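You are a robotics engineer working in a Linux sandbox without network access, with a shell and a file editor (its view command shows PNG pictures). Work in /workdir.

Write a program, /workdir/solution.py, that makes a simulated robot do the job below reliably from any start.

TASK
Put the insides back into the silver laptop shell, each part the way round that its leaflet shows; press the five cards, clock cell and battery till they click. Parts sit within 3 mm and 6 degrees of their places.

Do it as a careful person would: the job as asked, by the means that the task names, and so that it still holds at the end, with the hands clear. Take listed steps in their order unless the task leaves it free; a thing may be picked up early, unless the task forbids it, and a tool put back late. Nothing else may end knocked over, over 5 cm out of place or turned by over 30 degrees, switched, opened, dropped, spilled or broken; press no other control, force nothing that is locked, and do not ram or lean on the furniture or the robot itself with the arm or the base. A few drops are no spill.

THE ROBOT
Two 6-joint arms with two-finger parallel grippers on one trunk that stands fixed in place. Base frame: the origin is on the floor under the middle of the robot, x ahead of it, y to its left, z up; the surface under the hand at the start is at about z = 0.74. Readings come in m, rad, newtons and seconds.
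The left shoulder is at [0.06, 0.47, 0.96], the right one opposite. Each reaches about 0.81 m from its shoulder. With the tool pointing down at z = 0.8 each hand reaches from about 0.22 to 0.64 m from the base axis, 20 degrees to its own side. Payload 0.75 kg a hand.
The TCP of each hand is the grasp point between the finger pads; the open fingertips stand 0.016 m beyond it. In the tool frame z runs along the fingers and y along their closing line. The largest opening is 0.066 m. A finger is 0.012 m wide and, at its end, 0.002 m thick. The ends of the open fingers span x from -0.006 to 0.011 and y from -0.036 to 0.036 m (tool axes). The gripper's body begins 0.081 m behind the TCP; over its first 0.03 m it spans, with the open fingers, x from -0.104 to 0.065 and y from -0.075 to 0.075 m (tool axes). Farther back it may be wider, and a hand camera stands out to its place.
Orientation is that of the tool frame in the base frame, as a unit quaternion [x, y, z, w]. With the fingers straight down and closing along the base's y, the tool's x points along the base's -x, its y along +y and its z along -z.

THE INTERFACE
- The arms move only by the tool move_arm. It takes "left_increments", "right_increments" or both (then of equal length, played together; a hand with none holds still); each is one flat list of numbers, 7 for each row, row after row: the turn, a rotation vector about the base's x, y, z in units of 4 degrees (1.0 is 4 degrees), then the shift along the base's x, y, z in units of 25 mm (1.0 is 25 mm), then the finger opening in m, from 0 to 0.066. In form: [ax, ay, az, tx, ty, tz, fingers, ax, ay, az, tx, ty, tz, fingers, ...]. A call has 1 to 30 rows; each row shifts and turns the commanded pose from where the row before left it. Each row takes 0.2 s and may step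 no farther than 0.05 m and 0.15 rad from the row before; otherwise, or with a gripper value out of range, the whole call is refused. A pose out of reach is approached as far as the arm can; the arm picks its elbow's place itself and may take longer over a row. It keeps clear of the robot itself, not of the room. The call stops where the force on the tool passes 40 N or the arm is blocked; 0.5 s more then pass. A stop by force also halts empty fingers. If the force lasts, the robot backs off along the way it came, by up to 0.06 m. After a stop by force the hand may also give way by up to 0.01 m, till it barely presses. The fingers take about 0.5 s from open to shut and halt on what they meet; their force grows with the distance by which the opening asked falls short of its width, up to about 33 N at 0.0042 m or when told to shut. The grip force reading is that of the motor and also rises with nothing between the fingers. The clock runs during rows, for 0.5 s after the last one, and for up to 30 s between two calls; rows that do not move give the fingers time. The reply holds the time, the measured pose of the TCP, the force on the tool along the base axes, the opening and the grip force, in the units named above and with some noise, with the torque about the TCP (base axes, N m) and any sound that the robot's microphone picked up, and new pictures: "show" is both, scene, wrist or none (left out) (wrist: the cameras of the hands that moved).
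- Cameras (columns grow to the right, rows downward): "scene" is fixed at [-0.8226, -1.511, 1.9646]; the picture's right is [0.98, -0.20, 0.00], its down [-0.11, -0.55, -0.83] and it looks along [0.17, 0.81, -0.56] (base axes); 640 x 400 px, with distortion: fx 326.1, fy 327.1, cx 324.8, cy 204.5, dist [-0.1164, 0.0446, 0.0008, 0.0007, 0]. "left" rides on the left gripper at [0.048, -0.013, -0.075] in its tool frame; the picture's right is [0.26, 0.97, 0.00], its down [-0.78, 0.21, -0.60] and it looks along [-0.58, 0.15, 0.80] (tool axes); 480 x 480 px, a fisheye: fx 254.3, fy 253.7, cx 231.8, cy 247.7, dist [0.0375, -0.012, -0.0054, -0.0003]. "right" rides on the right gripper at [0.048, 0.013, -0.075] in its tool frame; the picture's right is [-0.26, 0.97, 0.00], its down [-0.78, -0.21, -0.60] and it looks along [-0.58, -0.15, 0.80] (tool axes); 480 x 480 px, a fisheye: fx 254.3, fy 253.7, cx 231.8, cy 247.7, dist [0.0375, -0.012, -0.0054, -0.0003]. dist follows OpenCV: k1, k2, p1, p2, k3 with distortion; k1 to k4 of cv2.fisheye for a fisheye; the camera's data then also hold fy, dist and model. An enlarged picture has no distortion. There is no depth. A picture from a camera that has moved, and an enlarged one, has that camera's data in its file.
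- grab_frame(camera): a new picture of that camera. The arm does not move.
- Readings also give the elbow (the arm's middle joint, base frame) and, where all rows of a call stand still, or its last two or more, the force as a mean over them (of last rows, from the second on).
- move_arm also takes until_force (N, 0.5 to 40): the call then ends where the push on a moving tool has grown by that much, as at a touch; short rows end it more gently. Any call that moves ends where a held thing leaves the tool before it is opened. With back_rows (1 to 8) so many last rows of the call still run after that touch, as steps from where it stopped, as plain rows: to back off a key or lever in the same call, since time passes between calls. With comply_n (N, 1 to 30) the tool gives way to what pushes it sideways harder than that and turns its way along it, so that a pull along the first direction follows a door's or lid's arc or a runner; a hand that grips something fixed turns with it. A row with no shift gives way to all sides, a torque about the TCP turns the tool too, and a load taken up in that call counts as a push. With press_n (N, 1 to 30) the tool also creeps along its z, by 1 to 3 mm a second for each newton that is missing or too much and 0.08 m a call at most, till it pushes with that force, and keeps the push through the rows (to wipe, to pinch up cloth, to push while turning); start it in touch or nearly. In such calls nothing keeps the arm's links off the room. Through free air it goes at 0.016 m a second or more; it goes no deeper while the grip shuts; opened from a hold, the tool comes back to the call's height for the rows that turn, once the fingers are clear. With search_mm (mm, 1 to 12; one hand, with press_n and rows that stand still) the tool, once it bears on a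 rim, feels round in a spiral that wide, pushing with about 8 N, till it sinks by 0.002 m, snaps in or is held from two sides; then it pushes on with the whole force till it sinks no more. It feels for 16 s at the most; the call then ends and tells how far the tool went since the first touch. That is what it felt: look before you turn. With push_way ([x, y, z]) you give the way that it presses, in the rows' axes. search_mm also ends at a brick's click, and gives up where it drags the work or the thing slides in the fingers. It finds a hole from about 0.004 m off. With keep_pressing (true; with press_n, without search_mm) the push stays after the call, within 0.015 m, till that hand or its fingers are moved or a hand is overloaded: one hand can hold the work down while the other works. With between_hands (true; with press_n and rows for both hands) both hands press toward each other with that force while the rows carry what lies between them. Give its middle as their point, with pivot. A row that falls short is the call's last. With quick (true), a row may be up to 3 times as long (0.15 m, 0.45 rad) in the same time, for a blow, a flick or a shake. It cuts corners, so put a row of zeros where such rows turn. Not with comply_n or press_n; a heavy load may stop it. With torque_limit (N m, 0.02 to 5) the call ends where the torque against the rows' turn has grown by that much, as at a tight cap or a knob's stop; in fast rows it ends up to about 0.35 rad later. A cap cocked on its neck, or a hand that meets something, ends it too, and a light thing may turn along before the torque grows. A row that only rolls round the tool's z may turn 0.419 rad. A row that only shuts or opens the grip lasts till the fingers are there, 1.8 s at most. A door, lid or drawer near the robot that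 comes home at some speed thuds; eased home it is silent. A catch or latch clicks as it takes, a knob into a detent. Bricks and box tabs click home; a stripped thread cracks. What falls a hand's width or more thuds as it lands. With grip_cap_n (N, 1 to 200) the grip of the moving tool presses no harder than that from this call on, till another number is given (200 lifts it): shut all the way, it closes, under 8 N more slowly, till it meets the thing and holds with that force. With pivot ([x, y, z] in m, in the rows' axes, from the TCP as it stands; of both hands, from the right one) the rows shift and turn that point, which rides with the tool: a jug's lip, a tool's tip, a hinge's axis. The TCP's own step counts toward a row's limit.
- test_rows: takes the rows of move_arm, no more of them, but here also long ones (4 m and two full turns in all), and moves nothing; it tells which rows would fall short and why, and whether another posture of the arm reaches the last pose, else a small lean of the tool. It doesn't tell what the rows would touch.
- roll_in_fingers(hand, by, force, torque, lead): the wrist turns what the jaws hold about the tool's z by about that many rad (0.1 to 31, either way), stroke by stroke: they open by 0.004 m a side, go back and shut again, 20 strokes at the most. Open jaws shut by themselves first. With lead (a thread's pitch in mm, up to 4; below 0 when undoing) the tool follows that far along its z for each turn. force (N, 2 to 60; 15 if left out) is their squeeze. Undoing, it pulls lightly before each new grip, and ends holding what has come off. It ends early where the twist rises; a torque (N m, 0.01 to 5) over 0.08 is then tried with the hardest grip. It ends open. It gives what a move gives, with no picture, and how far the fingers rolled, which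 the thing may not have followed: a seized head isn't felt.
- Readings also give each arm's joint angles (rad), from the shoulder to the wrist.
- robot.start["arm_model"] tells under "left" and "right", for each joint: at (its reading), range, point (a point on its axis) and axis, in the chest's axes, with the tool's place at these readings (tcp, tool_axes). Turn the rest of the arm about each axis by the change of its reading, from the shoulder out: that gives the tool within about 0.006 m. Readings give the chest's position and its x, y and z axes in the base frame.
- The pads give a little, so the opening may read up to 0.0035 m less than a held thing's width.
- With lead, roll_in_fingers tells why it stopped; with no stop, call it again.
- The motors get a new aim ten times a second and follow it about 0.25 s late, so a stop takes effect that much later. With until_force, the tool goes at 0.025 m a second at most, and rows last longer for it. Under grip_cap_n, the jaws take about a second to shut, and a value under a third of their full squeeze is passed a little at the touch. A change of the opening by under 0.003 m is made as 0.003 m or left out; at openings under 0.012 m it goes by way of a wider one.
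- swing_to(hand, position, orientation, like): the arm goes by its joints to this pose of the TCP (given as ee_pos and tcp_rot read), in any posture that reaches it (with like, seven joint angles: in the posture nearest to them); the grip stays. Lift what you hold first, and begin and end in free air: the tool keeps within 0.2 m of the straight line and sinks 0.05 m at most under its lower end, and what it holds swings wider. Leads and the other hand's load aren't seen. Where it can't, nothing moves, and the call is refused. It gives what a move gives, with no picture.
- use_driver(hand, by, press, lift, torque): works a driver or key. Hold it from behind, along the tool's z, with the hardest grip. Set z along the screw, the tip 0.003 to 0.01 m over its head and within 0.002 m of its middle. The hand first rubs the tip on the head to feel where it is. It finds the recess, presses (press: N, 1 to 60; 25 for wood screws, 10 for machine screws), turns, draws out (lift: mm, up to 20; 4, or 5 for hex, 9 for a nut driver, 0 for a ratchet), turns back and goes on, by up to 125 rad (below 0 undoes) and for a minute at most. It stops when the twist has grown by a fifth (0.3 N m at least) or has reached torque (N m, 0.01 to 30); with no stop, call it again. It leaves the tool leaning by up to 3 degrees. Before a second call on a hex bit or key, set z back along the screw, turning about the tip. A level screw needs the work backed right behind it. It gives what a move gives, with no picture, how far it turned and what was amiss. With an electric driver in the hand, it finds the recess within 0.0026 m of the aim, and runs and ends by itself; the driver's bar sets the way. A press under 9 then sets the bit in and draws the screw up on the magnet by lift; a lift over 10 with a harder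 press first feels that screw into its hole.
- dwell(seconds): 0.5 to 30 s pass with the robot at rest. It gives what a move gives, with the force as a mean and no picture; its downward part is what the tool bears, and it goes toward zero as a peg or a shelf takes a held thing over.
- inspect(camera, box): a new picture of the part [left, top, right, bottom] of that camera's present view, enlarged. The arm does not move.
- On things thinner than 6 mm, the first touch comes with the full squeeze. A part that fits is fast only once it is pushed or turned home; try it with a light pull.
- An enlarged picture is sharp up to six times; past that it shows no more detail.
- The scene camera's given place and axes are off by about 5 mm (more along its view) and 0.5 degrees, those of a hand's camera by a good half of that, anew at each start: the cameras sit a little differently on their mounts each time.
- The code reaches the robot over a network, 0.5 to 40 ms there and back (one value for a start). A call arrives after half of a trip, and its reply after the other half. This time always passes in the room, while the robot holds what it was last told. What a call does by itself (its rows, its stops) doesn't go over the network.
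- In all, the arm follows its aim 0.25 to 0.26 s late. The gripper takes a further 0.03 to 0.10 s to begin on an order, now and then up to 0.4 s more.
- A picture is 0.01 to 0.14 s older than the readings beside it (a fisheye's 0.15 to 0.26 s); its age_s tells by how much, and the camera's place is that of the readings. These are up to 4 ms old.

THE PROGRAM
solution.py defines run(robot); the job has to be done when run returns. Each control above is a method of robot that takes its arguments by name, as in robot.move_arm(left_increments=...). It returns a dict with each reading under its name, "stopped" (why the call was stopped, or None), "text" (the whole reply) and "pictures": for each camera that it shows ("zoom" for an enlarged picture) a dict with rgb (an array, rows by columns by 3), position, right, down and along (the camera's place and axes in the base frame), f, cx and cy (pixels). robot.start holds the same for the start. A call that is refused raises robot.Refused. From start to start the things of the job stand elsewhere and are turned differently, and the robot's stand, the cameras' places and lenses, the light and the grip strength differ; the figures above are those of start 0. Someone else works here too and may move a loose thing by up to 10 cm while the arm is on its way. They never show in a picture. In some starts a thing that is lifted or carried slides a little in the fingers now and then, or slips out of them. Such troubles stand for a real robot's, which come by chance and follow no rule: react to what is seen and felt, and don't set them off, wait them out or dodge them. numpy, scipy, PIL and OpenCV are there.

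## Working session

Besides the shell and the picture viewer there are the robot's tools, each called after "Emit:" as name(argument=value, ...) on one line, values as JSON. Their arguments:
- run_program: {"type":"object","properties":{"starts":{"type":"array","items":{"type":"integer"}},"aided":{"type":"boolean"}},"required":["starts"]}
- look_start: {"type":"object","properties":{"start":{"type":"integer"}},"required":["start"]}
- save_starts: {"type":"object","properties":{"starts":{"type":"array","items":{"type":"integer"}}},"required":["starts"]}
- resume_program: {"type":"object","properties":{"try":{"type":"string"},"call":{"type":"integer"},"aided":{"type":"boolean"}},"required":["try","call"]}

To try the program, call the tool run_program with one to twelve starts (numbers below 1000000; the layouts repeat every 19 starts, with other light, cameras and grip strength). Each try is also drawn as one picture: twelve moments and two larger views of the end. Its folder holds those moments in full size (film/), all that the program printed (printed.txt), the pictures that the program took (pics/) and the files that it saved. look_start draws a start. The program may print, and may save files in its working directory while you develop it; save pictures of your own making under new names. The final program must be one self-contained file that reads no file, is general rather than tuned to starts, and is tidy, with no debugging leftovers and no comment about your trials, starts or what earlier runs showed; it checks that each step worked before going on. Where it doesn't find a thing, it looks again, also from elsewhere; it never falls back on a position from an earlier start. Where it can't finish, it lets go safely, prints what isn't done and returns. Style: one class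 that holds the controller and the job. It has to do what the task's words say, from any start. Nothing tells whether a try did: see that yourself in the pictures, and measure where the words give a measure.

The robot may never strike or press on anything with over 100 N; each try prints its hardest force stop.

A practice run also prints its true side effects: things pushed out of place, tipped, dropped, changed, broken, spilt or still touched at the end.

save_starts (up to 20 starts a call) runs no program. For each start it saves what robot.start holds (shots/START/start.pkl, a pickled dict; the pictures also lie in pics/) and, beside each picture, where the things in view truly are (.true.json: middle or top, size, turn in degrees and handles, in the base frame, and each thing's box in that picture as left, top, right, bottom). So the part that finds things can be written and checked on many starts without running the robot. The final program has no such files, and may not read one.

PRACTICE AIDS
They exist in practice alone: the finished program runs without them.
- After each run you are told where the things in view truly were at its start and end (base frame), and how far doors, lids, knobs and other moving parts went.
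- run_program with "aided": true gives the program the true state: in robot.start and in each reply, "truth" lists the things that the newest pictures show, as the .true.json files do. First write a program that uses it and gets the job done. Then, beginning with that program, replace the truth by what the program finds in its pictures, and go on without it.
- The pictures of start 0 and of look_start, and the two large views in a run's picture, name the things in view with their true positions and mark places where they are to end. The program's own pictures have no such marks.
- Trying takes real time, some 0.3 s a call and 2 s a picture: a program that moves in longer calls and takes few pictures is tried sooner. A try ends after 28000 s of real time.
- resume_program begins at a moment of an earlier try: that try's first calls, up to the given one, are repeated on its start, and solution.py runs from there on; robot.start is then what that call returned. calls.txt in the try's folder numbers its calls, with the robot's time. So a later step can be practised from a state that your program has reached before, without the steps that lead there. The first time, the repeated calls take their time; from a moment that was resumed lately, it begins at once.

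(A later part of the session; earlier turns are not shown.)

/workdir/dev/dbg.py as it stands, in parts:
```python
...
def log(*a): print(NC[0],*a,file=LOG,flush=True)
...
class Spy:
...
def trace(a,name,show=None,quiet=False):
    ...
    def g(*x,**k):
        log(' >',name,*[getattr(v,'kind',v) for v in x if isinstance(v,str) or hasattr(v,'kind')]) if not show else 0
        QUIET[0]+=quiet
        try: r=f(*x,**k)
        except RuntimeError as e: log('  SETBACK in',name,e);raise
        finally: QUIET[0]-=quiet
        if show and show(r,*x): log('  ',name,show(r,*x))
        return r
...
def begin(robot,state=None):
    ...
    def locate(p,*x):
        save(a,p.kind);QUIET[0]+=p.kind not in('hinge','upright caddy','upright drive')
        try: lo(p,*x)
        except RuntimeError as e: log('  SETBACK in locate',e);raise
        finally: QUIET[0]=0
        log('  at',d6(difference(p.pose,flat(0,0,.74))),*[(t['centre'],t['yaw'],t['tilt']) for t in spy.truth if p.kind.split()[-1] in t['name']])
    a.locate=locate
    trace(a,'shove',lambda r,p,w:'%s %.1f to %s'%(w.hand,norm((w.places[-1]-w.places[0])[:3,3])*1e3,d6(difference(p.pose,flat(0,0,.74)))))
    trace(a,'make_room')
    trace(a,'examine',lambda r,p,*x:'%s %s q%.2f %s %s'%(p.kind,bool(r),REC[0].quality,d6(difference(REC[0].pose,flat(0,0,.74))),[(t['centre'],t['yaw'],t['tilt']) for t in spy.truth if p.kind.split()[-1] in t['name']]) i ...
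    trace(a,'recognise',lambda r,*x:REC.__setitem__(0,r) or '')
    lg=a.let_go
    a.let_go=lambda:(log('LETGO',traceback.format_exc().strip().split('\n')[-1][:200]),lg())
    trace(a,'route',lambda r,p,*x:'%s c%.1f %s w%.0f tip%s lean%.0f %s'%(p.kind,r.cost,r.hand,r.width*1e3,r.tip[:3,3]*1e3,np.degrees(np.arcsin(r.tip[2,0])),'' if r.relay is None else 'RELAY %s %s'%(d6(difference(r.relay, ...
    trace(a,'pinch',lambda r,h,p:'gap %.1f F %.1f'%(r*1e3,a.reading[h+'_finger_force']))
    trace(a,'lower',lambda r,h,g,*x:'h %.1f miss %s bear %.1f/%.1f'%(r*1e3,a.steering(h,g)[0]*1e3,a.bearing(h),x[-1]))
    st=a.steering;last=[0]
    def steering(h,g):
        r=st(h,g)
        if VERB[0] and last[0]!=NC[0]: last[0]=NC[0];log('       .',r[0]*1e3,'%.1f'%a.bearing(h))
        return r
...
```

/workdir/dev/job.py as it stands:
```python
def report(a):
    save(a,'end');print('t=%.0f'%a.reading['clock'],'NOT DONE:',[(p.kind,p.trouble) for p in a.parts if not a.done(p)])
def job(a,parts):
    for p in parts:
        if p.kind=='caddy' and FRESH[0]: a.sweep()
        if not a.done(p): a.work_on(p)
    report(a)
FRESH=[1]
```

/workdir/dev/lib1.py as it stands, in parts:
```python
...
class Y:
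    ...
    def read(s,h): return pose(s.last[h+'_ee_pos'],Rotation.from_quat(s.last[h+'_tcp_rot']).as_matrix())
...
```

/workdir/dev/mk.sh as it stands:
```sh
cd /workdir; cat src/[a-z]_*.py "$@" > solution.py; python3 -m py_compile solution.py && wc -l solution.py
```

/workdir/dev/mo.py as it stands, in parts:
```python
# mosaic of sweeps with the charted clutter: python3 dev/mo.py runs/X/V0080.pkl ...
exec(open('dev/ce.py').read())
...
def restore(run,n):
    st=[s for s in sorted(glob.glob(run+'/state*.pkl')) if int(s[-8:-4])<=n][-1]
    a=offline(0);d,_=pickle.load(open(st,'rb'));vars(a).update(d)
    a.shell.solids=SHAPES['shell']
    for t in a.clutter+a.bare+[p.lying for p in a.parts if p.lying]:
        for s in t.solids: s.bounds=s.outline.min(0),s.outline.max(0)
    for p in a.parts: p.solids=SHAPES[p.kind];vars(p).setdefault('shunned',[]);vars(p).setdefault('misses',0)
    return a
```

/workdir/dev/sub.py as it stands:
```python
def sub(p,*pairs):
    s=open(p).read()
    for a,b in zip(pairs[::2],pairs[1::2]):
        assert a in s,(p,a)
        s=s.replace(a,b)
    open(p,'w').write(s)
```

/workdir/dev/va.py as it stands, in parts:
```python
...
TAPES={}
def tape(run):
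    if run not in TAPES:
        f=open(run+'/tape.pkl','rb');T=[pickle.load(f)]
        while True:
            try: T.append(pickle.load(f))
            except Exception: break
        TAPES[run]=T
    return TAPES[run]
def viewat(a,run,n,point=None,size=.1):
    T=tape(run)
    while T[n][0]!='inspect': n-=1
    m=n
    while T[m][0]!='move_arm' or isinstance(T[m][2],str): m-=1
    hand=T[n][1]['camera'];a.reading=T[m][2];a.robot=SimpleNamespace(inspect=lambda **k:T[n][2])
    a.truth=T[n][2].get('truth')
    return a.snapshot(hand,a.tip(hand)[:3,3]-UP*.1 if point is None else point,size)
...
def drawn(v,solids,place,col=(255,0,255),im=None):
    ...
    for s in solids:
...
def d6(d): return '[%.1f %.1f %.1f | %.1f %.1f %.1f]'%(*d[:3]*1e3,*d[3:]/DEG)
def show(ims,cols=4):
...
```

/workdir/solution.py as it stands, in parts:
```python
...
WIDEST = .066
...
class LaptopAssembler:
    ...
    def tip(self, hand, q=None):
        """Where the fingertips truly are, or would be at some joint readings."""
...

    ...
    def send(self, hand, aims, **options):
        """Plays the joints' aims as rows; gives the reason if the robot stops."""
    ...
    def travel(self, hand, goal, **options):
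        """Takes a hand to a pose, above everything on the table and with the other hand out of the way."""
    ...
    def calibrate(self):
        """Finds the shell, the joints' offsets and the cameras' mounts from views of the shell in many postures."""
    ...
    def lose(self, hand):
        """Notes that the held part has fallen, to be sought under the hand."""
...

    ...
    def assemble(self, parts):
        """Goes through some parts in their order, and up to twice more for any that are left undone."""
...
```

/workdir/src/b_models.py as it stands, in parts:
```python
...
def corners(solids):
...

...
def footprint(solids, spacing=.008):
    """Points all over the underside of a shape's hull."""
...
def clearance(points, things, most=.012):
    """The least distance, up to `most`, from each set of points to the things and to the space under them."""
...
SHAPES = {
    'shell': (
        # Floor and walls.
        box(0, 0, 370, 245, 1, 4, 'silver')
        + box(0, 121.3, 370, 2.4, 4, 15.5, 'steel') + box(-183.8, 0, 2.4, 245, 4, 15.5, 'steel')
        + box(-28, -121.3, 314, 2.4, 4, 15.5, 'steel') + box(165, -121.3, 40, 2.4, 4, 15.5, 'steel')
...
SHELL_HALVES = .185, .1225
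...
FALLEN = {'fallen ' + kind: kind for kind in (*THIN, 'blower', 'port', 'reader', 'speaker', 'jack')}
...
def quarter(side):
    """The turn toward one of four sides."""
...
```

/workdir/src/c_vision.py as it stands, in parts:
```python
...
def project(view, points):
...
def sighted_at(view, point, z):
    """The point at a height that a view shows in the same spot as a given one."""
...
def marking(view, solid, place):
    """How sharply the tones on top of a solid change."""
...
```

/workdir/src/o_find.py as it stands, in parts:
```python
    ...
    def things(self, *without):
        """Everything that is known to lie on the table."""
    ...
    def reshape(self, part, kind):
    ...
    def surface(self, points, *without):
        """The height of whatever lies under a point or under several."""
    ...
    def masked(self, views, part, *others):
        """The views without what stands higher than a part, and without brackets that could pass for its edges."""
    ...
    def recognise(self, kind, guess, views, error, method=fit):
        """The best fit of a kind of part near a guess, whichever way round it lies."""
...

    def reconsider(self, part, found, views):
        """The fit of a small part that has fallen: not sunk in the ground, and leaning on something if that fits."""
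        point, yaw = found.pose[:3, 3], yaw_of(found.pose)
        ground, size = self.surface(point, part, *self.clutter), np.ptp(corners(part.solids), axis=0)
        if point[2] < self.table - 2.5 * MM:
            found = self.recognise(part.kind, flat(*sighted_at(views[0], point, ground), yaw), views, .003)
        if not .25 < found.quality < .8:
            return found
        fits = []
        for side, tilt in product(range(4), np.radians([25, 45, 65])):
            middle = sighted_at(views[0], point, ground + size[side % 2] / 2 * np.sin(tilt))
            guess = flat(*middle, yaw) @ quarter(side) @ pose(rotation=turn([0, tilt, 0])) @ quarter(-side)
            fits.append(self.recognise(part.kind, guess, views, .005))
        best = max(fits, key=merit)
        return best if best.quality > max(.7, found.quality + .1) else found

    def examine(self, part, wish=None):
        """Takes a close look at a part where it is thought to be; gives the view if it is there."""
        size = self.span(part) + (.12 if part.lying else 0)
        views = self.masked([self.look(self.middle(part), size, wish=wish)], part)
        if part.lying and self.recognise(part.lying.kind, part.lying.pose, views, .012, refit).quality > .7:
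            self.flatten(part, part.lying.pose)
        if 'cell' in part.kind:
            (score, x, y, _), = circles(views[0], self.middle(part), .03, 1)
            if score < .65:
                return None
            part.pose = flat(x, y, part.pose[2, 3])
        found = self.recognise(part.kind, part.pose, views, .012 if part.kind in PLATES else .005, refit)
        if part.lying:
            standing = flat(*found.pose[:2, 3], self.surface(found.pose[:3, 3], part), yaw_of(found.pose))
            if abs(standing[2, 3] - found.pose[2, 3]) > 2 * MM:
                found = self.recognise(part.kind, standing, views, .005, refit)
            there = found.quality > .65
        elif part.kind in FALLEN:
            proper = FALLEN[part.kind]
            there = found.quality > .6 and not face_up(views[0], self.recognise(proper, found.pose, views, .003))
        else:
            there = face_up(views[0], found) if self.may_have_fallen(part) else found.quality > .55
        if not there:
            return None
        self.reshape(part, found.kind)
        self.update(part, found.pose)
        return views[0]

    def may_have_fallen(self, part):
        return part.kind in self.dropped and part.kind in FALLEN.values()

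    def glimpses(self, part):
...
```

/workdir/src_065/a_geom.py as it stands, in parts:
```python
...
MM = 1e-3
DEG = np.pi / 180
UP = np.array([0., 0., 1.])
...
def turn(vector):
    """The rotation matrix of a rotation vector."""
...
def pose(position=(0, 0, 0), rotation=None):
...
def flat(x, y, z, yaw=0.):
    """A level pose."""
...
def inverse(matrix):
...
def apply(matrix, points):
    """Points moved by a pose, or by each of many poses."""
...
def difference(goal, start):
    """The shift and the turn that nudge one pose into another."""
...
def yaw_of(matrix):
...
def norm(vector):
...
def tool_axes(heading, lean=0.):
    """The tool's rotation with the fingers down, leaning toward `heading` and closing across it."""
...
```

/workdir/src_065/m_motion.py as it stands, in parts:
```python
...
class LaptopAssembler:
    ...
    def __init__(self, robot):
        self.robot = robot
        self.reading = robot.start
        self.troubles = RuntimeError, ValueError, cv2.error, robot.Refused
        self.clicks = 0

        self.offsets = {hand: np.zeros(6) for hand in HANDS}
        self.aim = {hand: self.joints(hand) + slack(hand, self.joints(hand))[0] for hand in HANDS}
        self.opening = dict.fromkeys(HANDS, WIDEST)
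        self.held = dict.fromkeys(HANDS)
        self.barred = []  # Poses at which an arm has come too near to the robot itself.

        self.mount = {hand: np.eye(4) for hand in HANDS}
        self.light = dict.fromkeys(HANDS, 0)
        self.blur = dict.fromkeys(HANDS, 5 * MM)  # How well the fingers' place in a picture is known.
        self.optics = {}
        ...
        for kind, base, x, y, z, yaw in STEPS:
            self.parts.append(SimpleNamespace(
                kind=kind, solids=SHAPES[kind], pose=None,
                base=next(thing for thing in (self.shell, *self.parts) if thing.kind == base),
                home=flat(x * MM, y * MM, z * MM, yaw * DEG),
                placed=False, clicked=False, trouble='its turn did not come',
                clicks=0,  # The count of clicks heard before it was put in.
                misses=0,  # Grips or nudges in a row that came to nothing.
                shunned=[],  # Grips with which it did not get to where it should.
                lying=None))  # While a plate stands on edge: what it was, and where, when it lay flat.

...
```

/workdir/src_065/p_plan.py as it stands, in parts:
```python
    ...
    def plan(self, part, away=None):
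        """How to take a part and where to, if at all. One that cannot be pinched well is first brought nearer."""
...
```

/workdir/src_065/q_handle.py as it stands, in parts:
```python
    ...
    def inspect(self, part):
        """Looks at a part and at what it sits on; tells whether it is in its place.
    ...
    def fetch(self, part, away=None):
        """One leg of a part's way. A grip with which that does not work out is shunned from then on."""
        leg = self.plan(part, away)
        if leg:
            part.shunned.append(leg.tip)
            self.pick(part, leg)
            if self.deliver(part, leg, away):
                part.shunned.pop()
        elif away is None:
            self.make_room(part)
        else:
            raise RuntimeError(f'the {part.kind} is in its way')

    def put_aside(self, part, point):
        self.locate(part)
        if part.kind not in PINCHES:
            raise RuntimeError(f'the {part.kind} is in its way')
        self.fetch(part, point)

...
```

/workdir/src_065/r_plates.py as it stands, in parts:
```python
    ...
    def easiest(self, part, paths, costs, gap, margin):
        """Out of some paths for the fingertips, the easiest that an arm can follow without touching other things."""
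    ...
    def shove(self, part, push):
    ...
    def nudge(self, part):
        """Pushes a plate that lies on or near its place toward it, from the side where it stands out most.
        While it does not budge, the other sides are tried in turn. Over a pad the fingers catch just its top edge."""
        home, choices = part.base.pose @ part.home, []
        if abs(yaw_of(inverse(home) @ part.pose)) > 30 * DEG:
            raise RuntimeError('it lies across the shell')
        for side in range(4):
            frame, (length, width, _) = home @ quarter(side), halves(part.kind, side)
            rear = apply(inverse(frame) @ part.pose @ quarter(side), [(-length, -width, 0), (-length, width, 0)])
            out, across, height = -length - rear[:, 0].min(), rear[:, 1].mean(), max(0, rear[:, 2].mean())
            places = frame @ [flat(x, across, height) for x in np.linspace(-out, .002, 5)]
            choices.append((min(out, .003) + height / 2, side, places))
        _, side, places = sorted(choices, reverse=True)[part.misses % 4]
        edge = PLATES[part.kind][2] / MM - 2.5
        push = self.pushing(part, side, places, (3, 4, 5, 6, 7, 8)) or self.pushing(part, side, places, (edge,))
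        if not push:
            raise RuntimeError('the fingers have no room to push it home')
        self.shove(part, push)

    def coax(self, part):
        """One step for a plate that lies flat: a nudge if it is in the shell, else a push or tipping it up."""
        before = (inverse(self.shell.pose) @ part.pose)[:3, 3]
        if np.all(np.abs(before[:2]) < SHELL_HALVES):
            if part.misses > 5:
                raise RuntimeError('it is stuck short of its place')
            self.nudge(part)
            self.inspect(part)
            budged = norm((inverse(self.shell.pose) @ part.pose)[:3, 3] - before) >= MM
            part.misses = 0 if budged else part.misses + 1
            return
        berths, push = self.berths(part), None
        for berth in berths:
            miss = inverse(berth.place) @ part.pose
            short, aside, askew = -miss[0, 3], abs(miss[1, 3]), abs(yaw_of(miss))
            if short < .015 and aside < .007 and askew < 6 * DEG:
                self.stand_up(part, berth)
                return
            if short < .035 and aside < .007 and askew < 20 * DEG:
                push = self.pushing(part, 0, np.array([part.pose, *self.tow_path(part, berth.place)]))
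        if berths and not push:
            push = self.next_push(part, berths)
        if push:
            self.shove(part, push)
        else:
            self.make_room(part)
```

```bash
cd /workdir; cat > /tmp/e2.py <<'EOF'
exec(open('dev/sub.py').read())
s=open('src/o_find.py').read()
i=s.index('    def reconsider');j=s.index('    def examine')
s=s[:i]+'''    def ground(self, part, place):
        """The height of the lowest ground under a part at a place."""
        return min(self.surface(point, part) for point in apply(place, footprint(part.solids, .04)))

    def reconsider(self, part, found, views):
        """Checks the fit of a part that has fallen: it may lean on something, and it cannot lie under the table."""
        point, points, fits = found.pose[:3, 3], corners(part.solids), [found]
        if .25 < found.quality < .8 or point[2] < self.table - 3 * MM:
            ground = self.ground(part, found.pose)
            for side, tilt in (0, 0), *product(range(4), np.radians([25, 45, 65])):
                middle = sighted_at(views[0], point, ground + np.ptp(points[:, side % 2]) / 2 * np.sin(tilt))
                leaning = quarter(side) @ pose(rotation=turn([0, tilt, 0])) @ quarter(-side)
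                fits.append(self.recognise(part.kind, flat(*middle, yaw_of(found.pose)) @ leaning, views, .005))
                fits[-1].quality -= .1 if tilt else .02
        for each in fits:
            each.quality *= each.pose[2, 3] > self.table - 3 * MM
        return max(fits, key=lambda each: each.quality)

'''+s[j:]
open('src/o_find.py','w').write(s)
sub('src/o_find.py',
"""        if part.lying:
            standing = flat(""","""        if self.may_have_fallen(part):
            found = self.reconsider(part, found, views)
        if part.lying:
            standing = flat(""",
"""        return part.kind in self.dropped and part.kind in FALLEN.values()
""","""        return part.kind in FALLEN or part.kind in self.dropped and part.kind in FALLEN.values()
""")
sub('src/q_handle.py',
"""        leg = self.plan(part, away)
        if leg:
""","""        leg = self.plan(part, away)
        push = self.may_have_fallen(part) and (not leg or part.misses > 2) and self.dislodging(part)
        if push:
            part.misses = 0
            self.shove(part, push)
        elif leg:
""",
'''    def put_aside(self''','''    def escapes(self, part):
        """Headings and distances by which a part can slide, roughly in the order of how open the ground is there."""
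        points, others = apply(part.pose, footprint(part.solids)), self.things(part)
        headings, distances = yaw_of(self.shell.pose) + np.radians(range(0, 360, 30)), np.arange(0, .081, .005)
        shifts = np.c_[np.cos(headings), np.sin(headings), 0 * headings][:, None, None] * distances[:, None, None]
        rooms = clearance(points + shifts + UP * 2 * MM, others)
        free = (np.minimum.accumulate(rooms, 1) > min(rooms[0, 0], 0) - .5 * MM) & (distances > .012)
        lying = points * (1, 1, 0) + UP * (self.ground(part, part.pose) + 2 * MM)
        openness = clearance((lying + shifts)[..., None, :], others, .02).mean(2)
        scores = openness - .03 * distances + 1.5 * MM * self.random.random((len(headings), 1))
        return [(headings[row], distances[column])
                for row, column in sorted(np.argwhere(free), key=lambda cell: -scores[tuple(cell)])]

    def dislodging(self, part):
        """A way, if any, to push a small part with the shut fingers out of where it cannot be pinched."""
        axes = np.array([tool_axes(heading * DEG, lean * DEG)
                         for heading, lean in product(range(0, 360, 90), (-20, 0, 20, 35))])
        for heading, distance in self.escapes(part)[:60]:
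            frame = flat(*part.pose[:3, 3], heading)
            points, paths, costs = apply(inverse(frame) @ part.pose, footprint(part.solids)), [], []
            for rotation, share in product(axes, (0, -.3, .3)):
                across, half = share * np.ptp(points[:, 1]), np.abs(rotation[:, 0]) * 5 * MM
                x, _, z = points[np.argmin(points[:, 0] + 2 * np.abs(points[:, 1] - across))]
                stops = np.linspace(points[:, 0].min() - .006, x + distance - .002, 8) - half[0]
                paths.append([frame @ pose((stop, across, z + half[2] + 1.5 * MM), rotation) for stop in stops])
                costs.append(8 * abs(share) + 300 * (half[0] + half[2]))
            push = self.easiest(part, np.array(paths), np.array(costs), 0, .4 * MM)
            if push:
                push.path = flat(0, 0, -2.5 * MM) @ push.path
                push.places = frame @ [flat(way, 0, 0) for way in np.linspace(0, distance, 7)]
                return push
        return None

    def put_aside(self''')
sub('src/m_motion.py',"""        self.clicks = 0

""","""        self.clicks = 0
        self.random = np.random.default_rng(0)

""")
EOF
python3 /tmp/e2.py; cat > /tmp/t5.py <<'EOF'
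exec(open('dev/va.py').read())
import time
R='runs/065_start109';ims=[]
for n in (537,591,692,1080,1683,1687):
    a=restore(R,n);p=[p for p in a.parts if p.kind=='memory' and not p.placed][0]
    for kind in('fallen memory','memory'):
        a.reshape(p,kind);p.pose=flat(.505,-.228,a.table+.004,-np.pi/2)
        V=a.masked([viewat(a,R,n)],p);t=time.time()
        f=a.recognise(p.kind,p.pose,V,.005,refit);q=f.quality;g=a.reconsider(p,f,V)
        print(n,kind,'q%.2f n%d'%(q,f.count),d6(difference(f.pose,flat(0,0,.74))),'->','q%.2f n%d'%(g.quality,g.count),d6(difference(g.pose,flat(0,0,.74))),'tilt %.0f'%np.degrees(np.arccos(g.pose[2,2])),'%.1fs'%(time.time()-t),'mark %.2f'%marking(V[0],SHAPES['memory'][0],g.pose))
    p.pose=g.pose;t=time.time();leg=a.plan(p);print('   leg',leg and (leg.hand,leg.cost,leg.rough),'%.1fs'%(time.time()-t))
    t=time.time();print('   ',[(round(np.degrees(h)),round(d*1e3)) for h,d in a.escapes(p)[:8]]);push=a.dislodging(p)
    print('   push',push and (push.hand,push.cost,d6(difference(push.path[0],flat(0,0,.74))),(push.path[-1]-push.path[0])[:3,3]*1e3),'%.1fs'%(time.time()-t))
    im=drawn(V[0],p.solids,g.pose)
    if push: cv2.polylines(im,[np.int32(project(V[0],push.path[:,:3,3]))],False,(255,255,0),2);cv2.circle(im,tuple(np.int32(project(V[0],push.path[0,:3,3]))),6,(255,0,0),2)
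    ims.append(im)
show(ims,3)
EOF
python3 /tmp/t5.py
```

```text
537 fallen memory q0.71 n147 [500.1 -227.8 -9.2 | -1.1 -3.8 -90.6] -> q0.69 n262 [502.7 -228.5 5.8 | -22.7 -21.0 -88.5] tilt 28 0.5s mark 0.29
537 memory q0.45 n266 [507.8 -227.4 5.5 | 9.2 9.1 -91.1] -> q0.68 n522 [507.8 -225.9 12.9 | 41.1 40.4 -84.1] tilt 52 4.1s mark 0.26
   leg None 0.1s
    [(-1, 80), (-1, 75), (-1, 70), (-1, 65), (-1, 60), (-1, 55), (-1, 50), (-1, 45)]
   push ('right', np.float64(0.6844833965236478), '[467.8 -225.1 13.7 | -117.7 -115.3 -20.8]', array([84.  , -1.76,  0.  ])) 0.1s
591 fallen memory q0.51 n109 [506.8 -226.9 5.2 | 0.4 -0.2 -90.6] -> q0.69 n275 [508.3 -229.3 7.4 | -27.3 -24.5 -87.6] tilt 33 0.5s mark 0.31
591 memory q0.33 n184 [507.2 -227.0 5.8 | 0.7 -2.0 -90.4] -> q0.63 n502 [507.2 -226.4 11.9 | 41.2 41.0 -84.2] tilt 52 4.0s mark 0.27
   leg None 0.0s
    [(-1, 80), (-1, 75), (-1, 70), (-1, 65), (-1, 60), (-1, 55), (-1, 50), (-1, 45)]
   push ('right', np.float64(1.6926816961750042), '[462.2 -225.4 11.1 | 180.0 -1.9 0.0]', array([84.03, -1.76,  0.  ])) 0.1s
692 fallen memory q0.53 n112 [507.5 -226.7 5.3 | 0.5 -0.2 -90.6] -> q0.71 n285 [508.7 -228.8 7.0 | -25.3 -22.3 -88.0] tilt 30 0.5s mark 0.30
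692 memory q0.39 n207 [507.6 -226.7 7.4 | -0.5 -0.6 -90.6] -> q0.65 n496 [507.6 -226.0 12.4 | 40.9 40.7 -84.3] tilt 52 3.9s mark 0.27
   leg None 0.0s
    [(-1, 80), (-1, 75), (-1, 70), (-1, 65), (-1, 60), (-1, 55), (-1, 50), (-1, 45)]
   push ('right', np.float64(0.6845118832067643), '[467.5 -225.2 13.3 | -117.7 -115.3 -20.7]', array([84.04, -1.69,  0.  ])) 0.1s
1080 fallen memory q0.51 n100 [502.8 -226.8 4.1 | 0.0 0.2 -90.6] -> q0.55 n208 [505.1 -227.9 8.6 | -21.9 -21.8 -88.7] tilt 28 0.4s mark 0.28
1080 memory q0.42 n217 [507.4 -227.3 7.3 | 11.5 10.9 -89.9] -> q0.42 n217 [507.4 -227.3 7.3 | 11.5 10.9 -89.9] tilt 14 3.6s mark 0.29
   leg None 0.1s
    []
   push None 0.1s
1683 fallen memory q0.88 n125 [511.6 -229.0 5.3 | 1.2 -0.0 -90.7] -> q0.88 n125 [511.6 -229.0 5.3 | 1.2 -0.0 -90.7] tilt 1 0.1s mark 0.32
1683 memory q0.96 n495 [511.2 -229.9 4.9 | 11.2 11.8 -90.7] -> q0.96 n495 [511.2 -229.9 4.9 | 11.2 11.8 -90.7] tilt 15 0.2s mark 0.31
   leg None 0.1s
    [(-1, 80), (-1, 75), (-1, 70), (-1, 65), (-1, 60), (-1, 55), (-1, 50), (-1, 45)]
   push ('right', np.float64(3.090662055823769), '[470.9 -237.7 4.0 | -117.9 -115.1 -20.8]', array([84.02, -2.06,  0.  ])) 0.1s
1687 fallen memory q0.77 n99 [507.0 -228.9 5.6 | 0.6 0.7 -90.8] -> q0.85 n144 [512.0 -229.4 7.9 | 16.8 19.7 -90.0] tilt 23 0.4s mark 0.30
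1687 memory q0.96 n485 [511.1 -229.7 4.2 | 10.2 11.6 -90.8] -> q0.96 n485 [511.1 -229.7 4.2 | 10.2 11.6 -90.8] tilt 14 0.2s mark 0.31
   leg None 0.1s
    [(-1, 80), (-1, 75), (-1, 70), (-1, 65), (-1, 60), (-1, 55), (-1, 50), (-1, 45)]
   push ('right', np.float64(3.090849071968096), '[470.9 -237.6 3.7 | -117.9 -115.1 -20.8]', array([83.98, -2.07,  0.  ])) 0.1s
```

```bash
cd /workdir; for r in 065_start115 065_start109; do echo $r; grep -e 'inspect drive' -e 'shove' -e 'SETBACK' -e lay_down runs/$r/log.txt | awk '/lay_down/{c++} c>=2' | cut -c1-150 | head -64; done
```

```text
065_start115
1030  > lay_down right
1036    inspect drive False [-15.2 2.7 8.4 | 0.6 -0.2 5.5][-15.2 2.7 8.4 | 0.6 -0.2 5.5]
1043    shove right 10.9 to [458.6 -45.4 11.6 | 0.7 0.2 92.9]
1045    inspect drive False [-13.2 0.2 8.5 | 0.3 0.1 3.3][-13.2 0.2 8.5 | 0.3 0.1 3.3]
1052    shove right 5.8 to [457.2 -43.3 12.1 | 0.2 0.3 90.8]
1054    inspect drive False [-13.2 0.2 8.3 | 0.2 0.1 3.3][-13.2 0.2 8.3 | 0.2 0.1 3.3]
1063    shove right 18.7 to [456.1 -38.5 12.2 | 0.1 0.4 90.8]
1065    inspect drive False [-10.0 0.3 8.5 | -0.0 0.6 3.4][-10.0 0.3 8.5 | -0.0 0.6 3.4]
1072    shove right 15.1 to [455.5 -38.0 11.4 | -0.2 0.4 90.8]
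1074    inspect drive False [-10.0 0.4 8.4 | -0.0 0.6 3.4][-10.0 0.4 8.4 | -0.0 0.6 3.4]
1083    shove right 15.3 to [455.1 -36.7 11.6 | -0.3 0.2 90.7]
1085    inspect drive False [-10.0 0.4 8.4 | 0.0 0.6 3.5][-10.0 0.4 8.4 | 0.0 0.6 3.5]
1092    shove right 15.6 to [454.8 -35.6 11.7 | -0.2 0.2 90.6]
1094    inspect drive False [-9.9 0.4 8.4 | -0.0 0.6 3.5][-9.9 0.4 8.4 | -0.0 0.6 3.5]
1102    shove right 15.1 to [454.8 -30.2 11.6 | -0.2 0.2 90.6]
1104    inspect drive False [-9.9 0.5 8.5 | -0.1 0.6 3.5][-9.9 0.5 8.5 | -0.1 0.6 3.5]
1111    shove right 15.8 to [454.0 -29.0 10.6 | -0.1 0.1 90.5]
1113    inspect drive False [-9.9 0.5 8.4 | -0.1 0.7 3.6][-9.9 0.5 8.4 | -0.1 0.7 3.6]
1121    shove right 15.5 to [453.9 -26.6 11.5 | -0.2 0.2 90.4]
1123    inspect drive False [-9.8 0.6 8.5 | -0.1 0.6 3.6][-9.8 0.6 8.5 | -0.1 0.6 3.6]
1130    shove right 15.4 to [453.4 -24.7 11.6 | -0.2 0.1 90.2]
1132    inspect drive False [-9.8 0.5 8.4 | -0.1 0.7 3.6][-9.8 0.5 8.4 | -0.1 0.7 3.6]
1140    shove right 15.5 to [452.9 -26.4 11.4 | -0.2 0.2 90.1]
1142    inspect drive False [-9.9 0.6 8.4 | -0.0 0.5 3.7][-9.9 0.6 8.4 | -0.0 0.5 3.7]
1149    shove right 15.8 to [452.7 -21.6 11.6 | -0.1 0.1 90.1]
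1151    inspect drive False [-9.7 0.6 8.3 | -0.1 0.4 3.7][-9.7 0.6 8.3 | -0.1 0.4 3.7]
1158    shove right 14.9 to [452.2 -19.4 11.8 | -0.2 0.1 90.0]
1160    inspect drive False [-9.7 0.7 8.4 | -0.1 0.6 3.7][-9.7 0.7 8.4 | -0.1 0.6 3.7]
1168    shove right 15.3 to [452.2 -18.0 11.6 | -0.2 0.1 89.9]
1170    inspect drive False [-9.8 0.8 8.5 | -0.1 0.3 3.8][-9.8 0.8 8.5 | -0.1 0.3 3.8]
1178    shove right 5.5 to [446.0 -19.7 11.6 | -0.2 -0.0 89.8]
1180    inspect drive False [-10.8 3.9 4.9 | 3.7 0.0 2.9][-10.8 3.9 4.9 | 3.7 0.0 2.9]
1188    shove right 9.4 to [457.7 -22.0 8.2 | 3.1 2.7 88.9]
1190    inspect drive False [-13.5 -0.3 0.7 | 0.6 0.2 -0.1][-13.5 -0.3 0.7 | 0.6 0.2 -0.1]
1199    shove right 15.4 to [453.5 -12.5 3.6 | 0.1 0.6 85.9]
1201    inspect drive True [-0.0 -0.3 0.5 | 0.2 0.4 -0.1][-0.0 -0.3 0.0 | -0.0 0.0 -0.1]
1240   SETBACK in make_room there is no way to bring it to its place
1419    inspect drive True [0.1 -0.4 -0.3 | 0.4 0.3 -0.1][0.1 -0.4 -0.0 | -0.0 -0.0 -0.1]
1552   SETBACK in register the shell is not where it was
1552   SETBACK in insert the shell is not where it was
1636    inspect drive True [0.2 -0.4 -0.4 | 0.2 0.1 -0.1][0.2 -0.4 0.0 | 0.0 -0.0 -0.2]
065_start109
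1170  > lay_down right
1175    inspect drive False [-19.8 0.6 8.6 | -0.6 6.8 -1.0][-19.8 0.6 8.6 | -0.6 6.8 -1.0]
1182    shove right 21.8 to [433.7 -168.0 13.6 | -6.2 5.4 87.0]
1184    inspect drive False [-14.7 0.7 8.6 | -1.5 6.3 -0.1][-14.7 0.7 8.6 | -1.5 6.3 -0.1]
1192    shove right 16.1 to [434.4 -168.4 12.9 | -5.7 3.8 88.1]
1194    inspect drive False [-14.6 0.7 8.2 | -2.9 4.4 -0.1][-14.6 0.7 8.2 | -2.9 4.4 -0.1]
1201    shove right 1.4 to [434.3 -167.5 12.4 | -5.5 1.3 88.1]
1203    inspect drive False [-14.3 0.4 7.6 | -5.0 2.1 -0.2][-14.3 0.4 7.6 | -5.0 2.1 -0.2]
1211    shove right 2.5 to [435.0 -167.0 11.9 | -5.3 -2.3 88.0]
1213    inspect drive False [-14.6 -1.7 8.3 | -4.9 3.1 0.2][-14.6 -1.7 8.3 | -4.9 3.1 0.2]
1220    shove right 16.8 to [435.4 -163.0 11.7 | -5.8 -1.1 88.4]
1222    inspect drive False [-13.1 -0.1 8.0 | -4.6 2.6 -0.9][-13.1 -0.1 8.0 | -4.6 2.6 -0.9]
1229    shove right 15.5 to [434.9 -165.7 11.9 | -5.4 -1.6 87.3]
1231    inspect drive False [-13.0 -0.1 7.7 | -4.6 2.2 -1.0][-13.0 -0.1 7.7 | -4.6 2.2 -1.0]
1238    shove right 15.5 to [435.1 -165.6 11.8 | -5.3 -1.8 87.2]
1240    inspect drive False [-12.9 -0.2 7.6 | -4.8 2.2 -1.0][-12.9 -0.2 7.6 | -4.8 2.2 -1.0]
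1247    shove right 15.5 to [435.1 -165.6 12.2 | -5.4 -1.9 87.2]
1249    inspect drive False [-12.9 -0.2 7.8 | -4.7 2.1 -1.0][-12.9 -0.2 7.8 | -4.7 2.1 -1.0]
1256    shove right 3.4 to [432.9 -165.3 12.0 | -5.3 -1.9 87.2]
1258    inspect drive False [-13.6 0.1 7.9 | -5.0 2.2 -0.5][-13.6 0.1 7.9 | -5.0 2.2 -0.5]
1265    shove right 15.1 to [434.6 -166.1 12.0 | -5.3 -2.2 87.7]
1267    inspect drive False [-13.2 0.1 7.3 | -5.0 1.8 -0.4][-13.2 0.1 7.3 | -5.0 1.8 -0.4]
1274    shove right 2.1 to [433.1 -165.9 11.8 | -5.2 -2.4 87.7]
1276    inspect drive False [-13.5 0.1 7.4 | -5.4 1.7 -0.4][-13.5 0.1 7.4 | -5.4 1.7 -0.4]
1285    shove right 2.5 to [436.3 -166.2 11.8 | -5.1 -2.9 87.8]
1287    inspect drive False [-14.3 -2.3 7.8 | -5.0 2.7 0.2][-14.3 -2.3 7.8 | -5.0 2.7 0.2]
1295    shove right 4.5 to [434.0 -166.9 11.6 | -5.7 -1.4 88.4]
1297    inspect drive False [-14.0 0.0 7.5 | -5.1 2.0 -0.5][-14.0 0.0 7.5 | -5.1 2.0 -0.5]
1304    shove right 16.0 to [434.5 -166.4 11.8 | -5.2 -2.3 87.7]
1306    inspect drive False [-13.4 0.2 7.0 | -5.0 1.7 -0.4][-13.4 0.2 7.0 | -5.0 1.7 -0.4]
1313    shove right 1.9 to [433.3 -165.8 11.9 | -5.2 -2.6 87.7]
1315    inspect drive False [-13.5 0.1 7.6 | -5.5 1.8 -0.5][-13.5 0.1 7.6 | -5.5 1.8 -0.5]
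1323    shove right 3.8 to [438.2 -165.9 11.8 | -5.2 -2.9 87.7]
1325    inspect drive False [-14.4 -4.4 8.0 | -3.9 3.3 0.0][-14.4 -4.4 8.0 | -3.9 3.3 0.0]
1333    shove right 6.7 to [433.5 -166.4 11.8 | -5.5 0.0 88.3]
1335    inspect drive False [-14.5 -0.0 7.5 | -5.8 1.9 -0.4][-14.5 -0.0 7.5 | -5.8 1.9 -0.4]
1342    shove right 16.7 to [434.7 -166.9 11.5 | -5.3 -3.1 87.8]
1344    inspect drive False [-13.8 0.4 7.4 | -5.7 0.9 0.0][-13.8 0.4 7.4 | -5.7 0.9 0.0]
1351    shove right 15.6 to [434.6 -166.1 11.7 | -5.0 -3.7 88.2]
1353    inspect drive False [-13.8 0.2 6.8 | -6.3 0.0 0.1][-13.8 0.2 6.8 | -6.3 0.0 0.1]
1360    shove right 1.5 to [434.0 -164.9 11.4 | -4.5 -4.8 88.3]
1362    inspect drive False [-13.8 0.3 6.7 | -6.0 0.2 -0.0][-13.8 0.3 6.7 | -6.0 0.2 -0.0]
1370    shove right 2.3 to [435.3 -165.3 10.9 | -4.5 -4.7 88.3]
1372    inspect drive False [-14.2 -2.4 7.0 | -6.1 0.2 0.2][-14.2 -2.4 7.0 | -6.1 0.2 0.2]
1380    shove right 4.2 to [433.5 -165.4 10.9 | -5.0 -4.5 88.6]
1382    inspect drive False [-14.7 0.3 7.1 | -4.3 1.7 -0.3][-14.7 0.3 7.1 | -4.3 1.7 -0.3]
1389    shove right 16.7 to [434.8 -166.1 11.5 | -4.7 -1.6 88.1]
1391    inspect drive False [-14.0 0.3 7.3 | -4.6 1.6 0.0][-14.0 0.3 7.3 | -4.6 1.6 0.0]
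1398    shove right 15.8 to [435.0 -165.1 11.4 | -4.8 -2.3 88.4]
1400    inspect drive False [-13.9 0.2 7.2 | -4.7 1.4 -0.0][-13.9 0.2 7.2 | -4.7 1.4 -0.0]
1407    shove right 15.7 to [435.5 -164.9 11.5 | -4.5 -2.8 88.4]
1409    inspect drive False [-13.9 0.3 7.0 | -5.1 1.0 0.0][-13.9 0.3 7.0 | -5.1 1.0 0.0]
1416    shove right 1.4 to [434.4 -164.7 11.4 | -4.6 -3.0 88.4]
1418    inspect drive False [-14.0 0.4 7.0 | -4.8 1.5 -0.0][-14.0 0.4 7.0 | -4.8 1.5 -0.0]
1426    shove right 2.2 to [436.7 -164.9 11.1 | -4.6 -2.7 88.4]
1428    inspect drive False [-14.3 -2.9 7.1 | -3.7 3.1 0.1][-14.3 -2.9 7.1 | -3.7 3.1 0.1]
1436    shove right 4.8 to [435.0 -164.9 11.3 | -5.1 -0.3 88.5]
1438    inspect drive False [-15.2 0.3 7.0 | -0.4 5.9 -0.4][-15.2 0.3 7.0 | -0.4 5.9 -0.4]
1683   SETBACK in make_room there is no way to bring it to its place
1687   SETBACK in make_room there is no way to bring it to its place
1691   SETBACK in make_room there is no way to bring it to its place
1695   SETBACK in make_room there is no way to bring it to its place
1699   SETBACK in make_room there is no way to bring it to its place
1703   SETBACK in make_room there is no way to bring it to its place
```

```bash
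cd /workdir; cat > /tmp/e3.py <<'EOF'
exec(open('dev/sub.py').read())
sub('src/r_plates.py',
'''        before = (inverse(self.shell.pose) @ part.pose)[:3, 3]
        if np.all(np.abs(before[:2]) < SHELL_HALVES):
            if part.misses > 5:
                raise RuntimeError('it is stuck short of its place')
            self.nudge(part)
            self.inspect(part)
            budged = norm((inverse(self.shell.pose) @ part.pose)[:3, 3] - before) >= MM
            part.misses = 0 if budged else part.misses + 1
            return
''','''        if np.all(np.abs((inverse(self.shell.pose) @ part.pose)[:2, 3]) < SHELL_HALVES):
            part.misses += 1
            self.nudge(part)
            self.inspect(part)
            before, part.rest = part.rest, (inverse(self.shell.pose) @ part.pose)[:3, 3]
            if norm(part.rest - before) > MM:
                part.misses = 0
            elif part.misses % 4 == 0:
                raise RuntimeError('it is stuck short of its place')
            return
''',
"sorted(choices, reverse=True)[part.misses % 4]","sorted(choices, reverse=True)[(part.misses - 1) % 4]")
sub('src/m_motion.py',
"""                shunned=[],""","""                rest=np.zeros(3),  # Where in the shell the last nudge left it.
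                shunned=[],""")
EOF
python3 /tmp/e3.py; sed -n '/def nudge/,/berths, push/p' src/r_plates.py
```

```text
    def nudge(self, part):
        """Pushes a plate that lies on or near its place toward it, from the side where it stands out most.
        While it does not budge, the other sides are tried in turn. Over a pad the fingers catch just its top edge."""
        home, choices = part.base.pose @ part.home, []
        if abs(yaw_of(inverse(home) @ part.pose)) > 30 * DEG:
            raise RuntimeError('it lies across the shell')
        for side in range(4):
            frame, (length, width, _) = home @ quarter(side), halves(part.kind, side)
            rear = apply(inverse(frame) @ part.pose @ quarter(side), [(-length, -width, 0), (-length, width, 0)])
            out, across, height = -length - rear[:, 0].min(), rear[:, 1].mean(), max(0, rear[:, 2].mean())
            places = frame @ [flat(x, across, height) for x in np.linspace(-out, .002, 5)]
            choices.append((min(out, .003) + height / 2, side, places))
        _, side, places = sorted(choices, reverse=True)[(part.misses - 1) % 4]
        edge = PLATES[part.kind][2] / MM - 2.5
        push = self.pushing(part, side, places, (3, 4, 5, 6, 7, 8)) or self.pushing(part, side, places, (edge,))
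        if not push:
            raise RuntimeError('the fingers have no room to push it home')
        self.shove(part, push)

    def coax(self, part):
        """One step for a plate that lies flat: a nudge if it is in the shell, else a push or tipping it up."""
        if np.all(np.abs((inverse(self.shell.pose) @ part.pose)[:2, 3]) < SHELL_HALVES):
            part.misses += 1
            self.nudge(part)
            self.inspect(part)
            before, part.rest = part.rest, (inverse(self.shell.pose) @ part.pose)[:3, 3]
            if norm(part.rest - before) > MM:
                part.misses = 0
            elif part.misses % 4 == 0:
                raise RuntimeError('it is stuck short of its place')
            return
        berths, push = self.berths(part), None
```

```bash
cd /workdir; python3 - <<'EOF'
exec(open('dev/sub.py').read())
sub('src/r_plates.py',"""[(part.misses - 1) % 4]
""","""[part.misses % 4]
        part.misses += 1
""","""            part.misses += 1
            self.nudge(part)
""","""            self.nudge(part)
""")
EOF
cat > /tmp/t6.py <<'EOF'
exec(open('dev/va.py').read())
for R in sorted(glob.glob('runs/06[2-5]_*')):
    L=open(R+'/log.txt').read().split('\n');T=None
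    for i,l in enumerate(L):
        if 'left the tool' in l and 'STOPPED' in l:
            n=int(l.split()[0]);T=T or tape(R);k,kw,o=T[n];hand='left' if 'left_increments' in kw else 'right'
            part=[x for x in L[:i] if '> pick' in x][-1].split('pick')[1];where=[x for x in L[:i] if ' > ' in x][-1].split('>')[1]
            rows=len(kw[hand+'_increments'])//7;row=l.split('row ')[1].split()[0]
            nxt=[x for x in L[i:] if ' at [' in x][:1]
            print(R[5:],n,part,'|',where,'row',row,'/',rows,'z %.0f'%(o[hand+'_ee_pos'][2]*1e3-740),nxt[0][:110] if nxt else '')
    TAPES.clear()
EOF
python3 /tmp/t6.py
```

```text
Traceback (most recent call last):
  File "/tmp/t6.py", line 6, in <module>
    n=int(l.split()[0]);T=T or tape(R);k,kw,o=T[n];hand='left' if 'left_increments' in kw else 'right'
                               ~~~~^^^
  File "<string>", line 6, in tape
FileNotFoundError: [Errno 2] No such file or directory: 'runs/062_start49/tape.pkl'
```

```bash
cd /workdir; sed -i "s/^for R in sorted(glob.glob('runs\/06\[2-5\]_\*')):/for R in sorted(f[:-9] for f in glob.glob('runs\/06[2-5]_*\/tape.pkl')):/" /tmp/t6.py; python3 /tmp/t6.py; df -h /workdir | tail -1; du -sh runs
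```

```text
064_start79 250  pipe |  insert left row 3 / 3 z 39 259   at [535.9 -266.0 13.9 | -0.0 0.2 -91.6] ([0.538, -0.268, 0.754], -92.0, 0) ([0.536, -0.333, 0.754], 88.0
064_start80 332  memory |  insert right row 18 / 30 z 62 342   at [385.7 -200.3 8.2 | -23.1 -12.4 -146.8] ([0.542, -0.184, 0.754], -89.0, 0)
064_start82 390  memory |  insert right row 28 / 29 z 55 399   at [460.0 -90.3 15.8 | -2.1 -3.1 -89.2] ([0.575, -0.294, 0.754], -82.0, 0)
064_start95 461  cell |  pick cell row 3 / 5 z 42 467   at [577.4 -356.6 14.1 | -0.5 -0.1 -0.0]
064_start95 525  modem |  pick modem row 4 / 5 z 47 536   at [552.8 -291.7 9.3 | -18.6 -22.8 92.5]
064_start95 880  reader |  insert left row 4 / 4 z 23 924   at [453.5 502.8 0.5 | -0.6 0.5 -86.2] ([0.444, 0.5, 0.745], -87.0, 0)
065_start109 201  chip |  insert right row 15 / 27 z 67 253   at [487.2 -73.9 18.5 | 1.1 -3.7 -168.7] ([0.483, -0.07, 0.757], -168.0, 6)
065_start109 304  pipe |  insert left row 6 / 30 z 116 312   at [548.8 245.3 3.1 | 5.3 1.8 175.4] ([0.543, 0.25, 0.75], 176.0, 2)
065_start109 351  pipe |  pick pipe row 5 / 5 z 48 360   at [531.3 -267.5 13.7 | -0.3 0.5 -90.6] ([0.531, -0.262, 0.754], -90.0, 0) ([0.531, -0.327, 0.754], 90.0
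065_start109 373  memory |  insert right row 7 / 14 z 60 421   at [530.4 -332.6 14.0 | 0.6 1.5 89.3] ([0.506, -0.221, 0.753], -91.0, 56) ([0.531, -0.327, 0.754], 90.0,
065_start109 605  modem |  put_down right row 17 / 22 z 60 613   at [533.2 -396.1 13.8 | -0.4 -0.2 -90.6]
065_start113 653  reader |  insert right row 4 / 4 z 22 696   at [431.6 417.1 0.5 | -0.3 0.5 -80.1] ([0.439, 0.417, 0.745], -80.0, 0)
065_start114 96  blower |  insert left row 6 / 30 z 66 106   at [329.0 519.1 1.2 | -0.2 0.6 -94.0] ([0.32, 0.517, 0.745], -94.0, 0)
065_start114 463  cell |  insert right row 30 / 30 z 59 517   at [568.3 -291.2 13.0 | 0.5 -0.5 95.5]
065_start114 776  reader |  insert left row 1 / 3 z 25 819   at [453.3 502.7 0.2 | -0.6 0.2 -86.2] ([0.444, 0.5, 0.745], -87.0, 0)
065_start115 491  memory |  insert left row 1 / 30 z 37 496   at [277.5 -27.7 0.4 | 0.5 0.5 179.4] ([0.48, 0.06, 0.754], -91.0, 0) ([0.276, -0.027, 0.741], 180.0, 0)
/dev/vda        252G   41G   41G  50% /
39G	runs
```

```bash
cd /workdir; python3 - <<'EOF'
exec(open('dev/sub.py').read())
sub('dev/dbg.py',"""    trace(a,'make_room')
""","""    trace(a,'make_room')
    trace(a,'dislodging',lambda r,p:'%s %s'%(p.kind,r and (r.hand,d6(difference(r.path[0],flat(0,0,.74))),(r.path[-1]-r.path[0])[:3,3]*1e3)) )
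    rc=a.reconsider
    a.reconsider=lambda *x:(REC.__setitem__(0,rc(*x)),REC[0])[1]
""")
sub('dev/mo.py',"vars(p).setdefault('misses',0)","vars(p).setdefault('misses',0);vars(p).setdefault('rest',np.zeros(3))")
EOF
cat > dev/drop.py <<'EOF'
# practice of recovery: lets go of carried parts at random rows
def dropper(a,budget):
    rng=np.random.default_rng(int(abs(a.robot.start['left_ee_pos'][0])*1e4));send=a.send;spy=a.robot;travel=a.travel;ON=[0]
    left={id(p):int(budget.get(p.kind,0)+rng.random()) for p in a.parts}
    def trav(*x,**k):
        ON[0]+=1
        try: return travel(*x,**k)
        finally: ON[0]-=1
    def fake(hand,aims,**o):
        hold=a.held[hand]
        if not(hold and ON[0] and len(aims)>10 and left[id(hold.part)]>0 and hold.part.kind not in FALLEN and rng.random()<.8): return send(hand,aims,**o)
        left[id(hold.part)]-=1
        k=int(np.clip(len(aims)*rng.random()**.7,2,len(aims)-2))
        if k>3: send(hand,aims[:k-3],**o)
        first=min(k,3)
        def move_arm(**kw):
            rows=np.reshape(kw[hand+'_increments'],(-1,7)).copy();rows[max(0,first-2):,6]=min(WIDEST,hold.width+.008);kw[hand+'_increments']=rows.ravel().tolist()
            return spy.move_arm(**kw)
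        a.robot=SimpleNamespace(move_arm=move_arm)
        try: send(hand,(aims+aims[-1:]*4)[max(0,k-3):k+3],**o)
        finally: a.robot=spy
        a.opening[hand]=min(WIDEST,hold.width+.008)
        log('DEVDROP',hold.part.kind,k,len(aims),d6(difference(a.tip(hand)@hold.place,flat(0,0,.74))))
        a.lose(hand)
    a.send=fake;a.travel=trav
def run(robot):
    LIMIT[:]=2500,1100
    a=begin(robot)
    dropper(a,dict(blower=.7,jack=1,chip=1.5,pipe=1.3,memory=1.5,cell=1.5,modem=1.3,radio=1.3,storage=1.3,port=1,reader=1,speaker=.6))
    some=[p for p in a.parts if p.kind not in('hinge','battery','caddy','drive')]
    try:
        a.calibrate();a.assemble(some)
    except KeyboardInterrupt: pass
    a.parts=some;report(a)
EOF
bash dev/mk.sh; python3 dev/lint.py solution.py; bash dev/mk.sh dev/dbg.py dev/job.py dev/drop.py; rm -rf runs/0[0-3]*/pics runs/0[0-4]*/fit*.pkl
```

```text
2575 solution.py
unused globals ['run']
unknown self. set() unused {'run'}
long []
2705 solution.py
```

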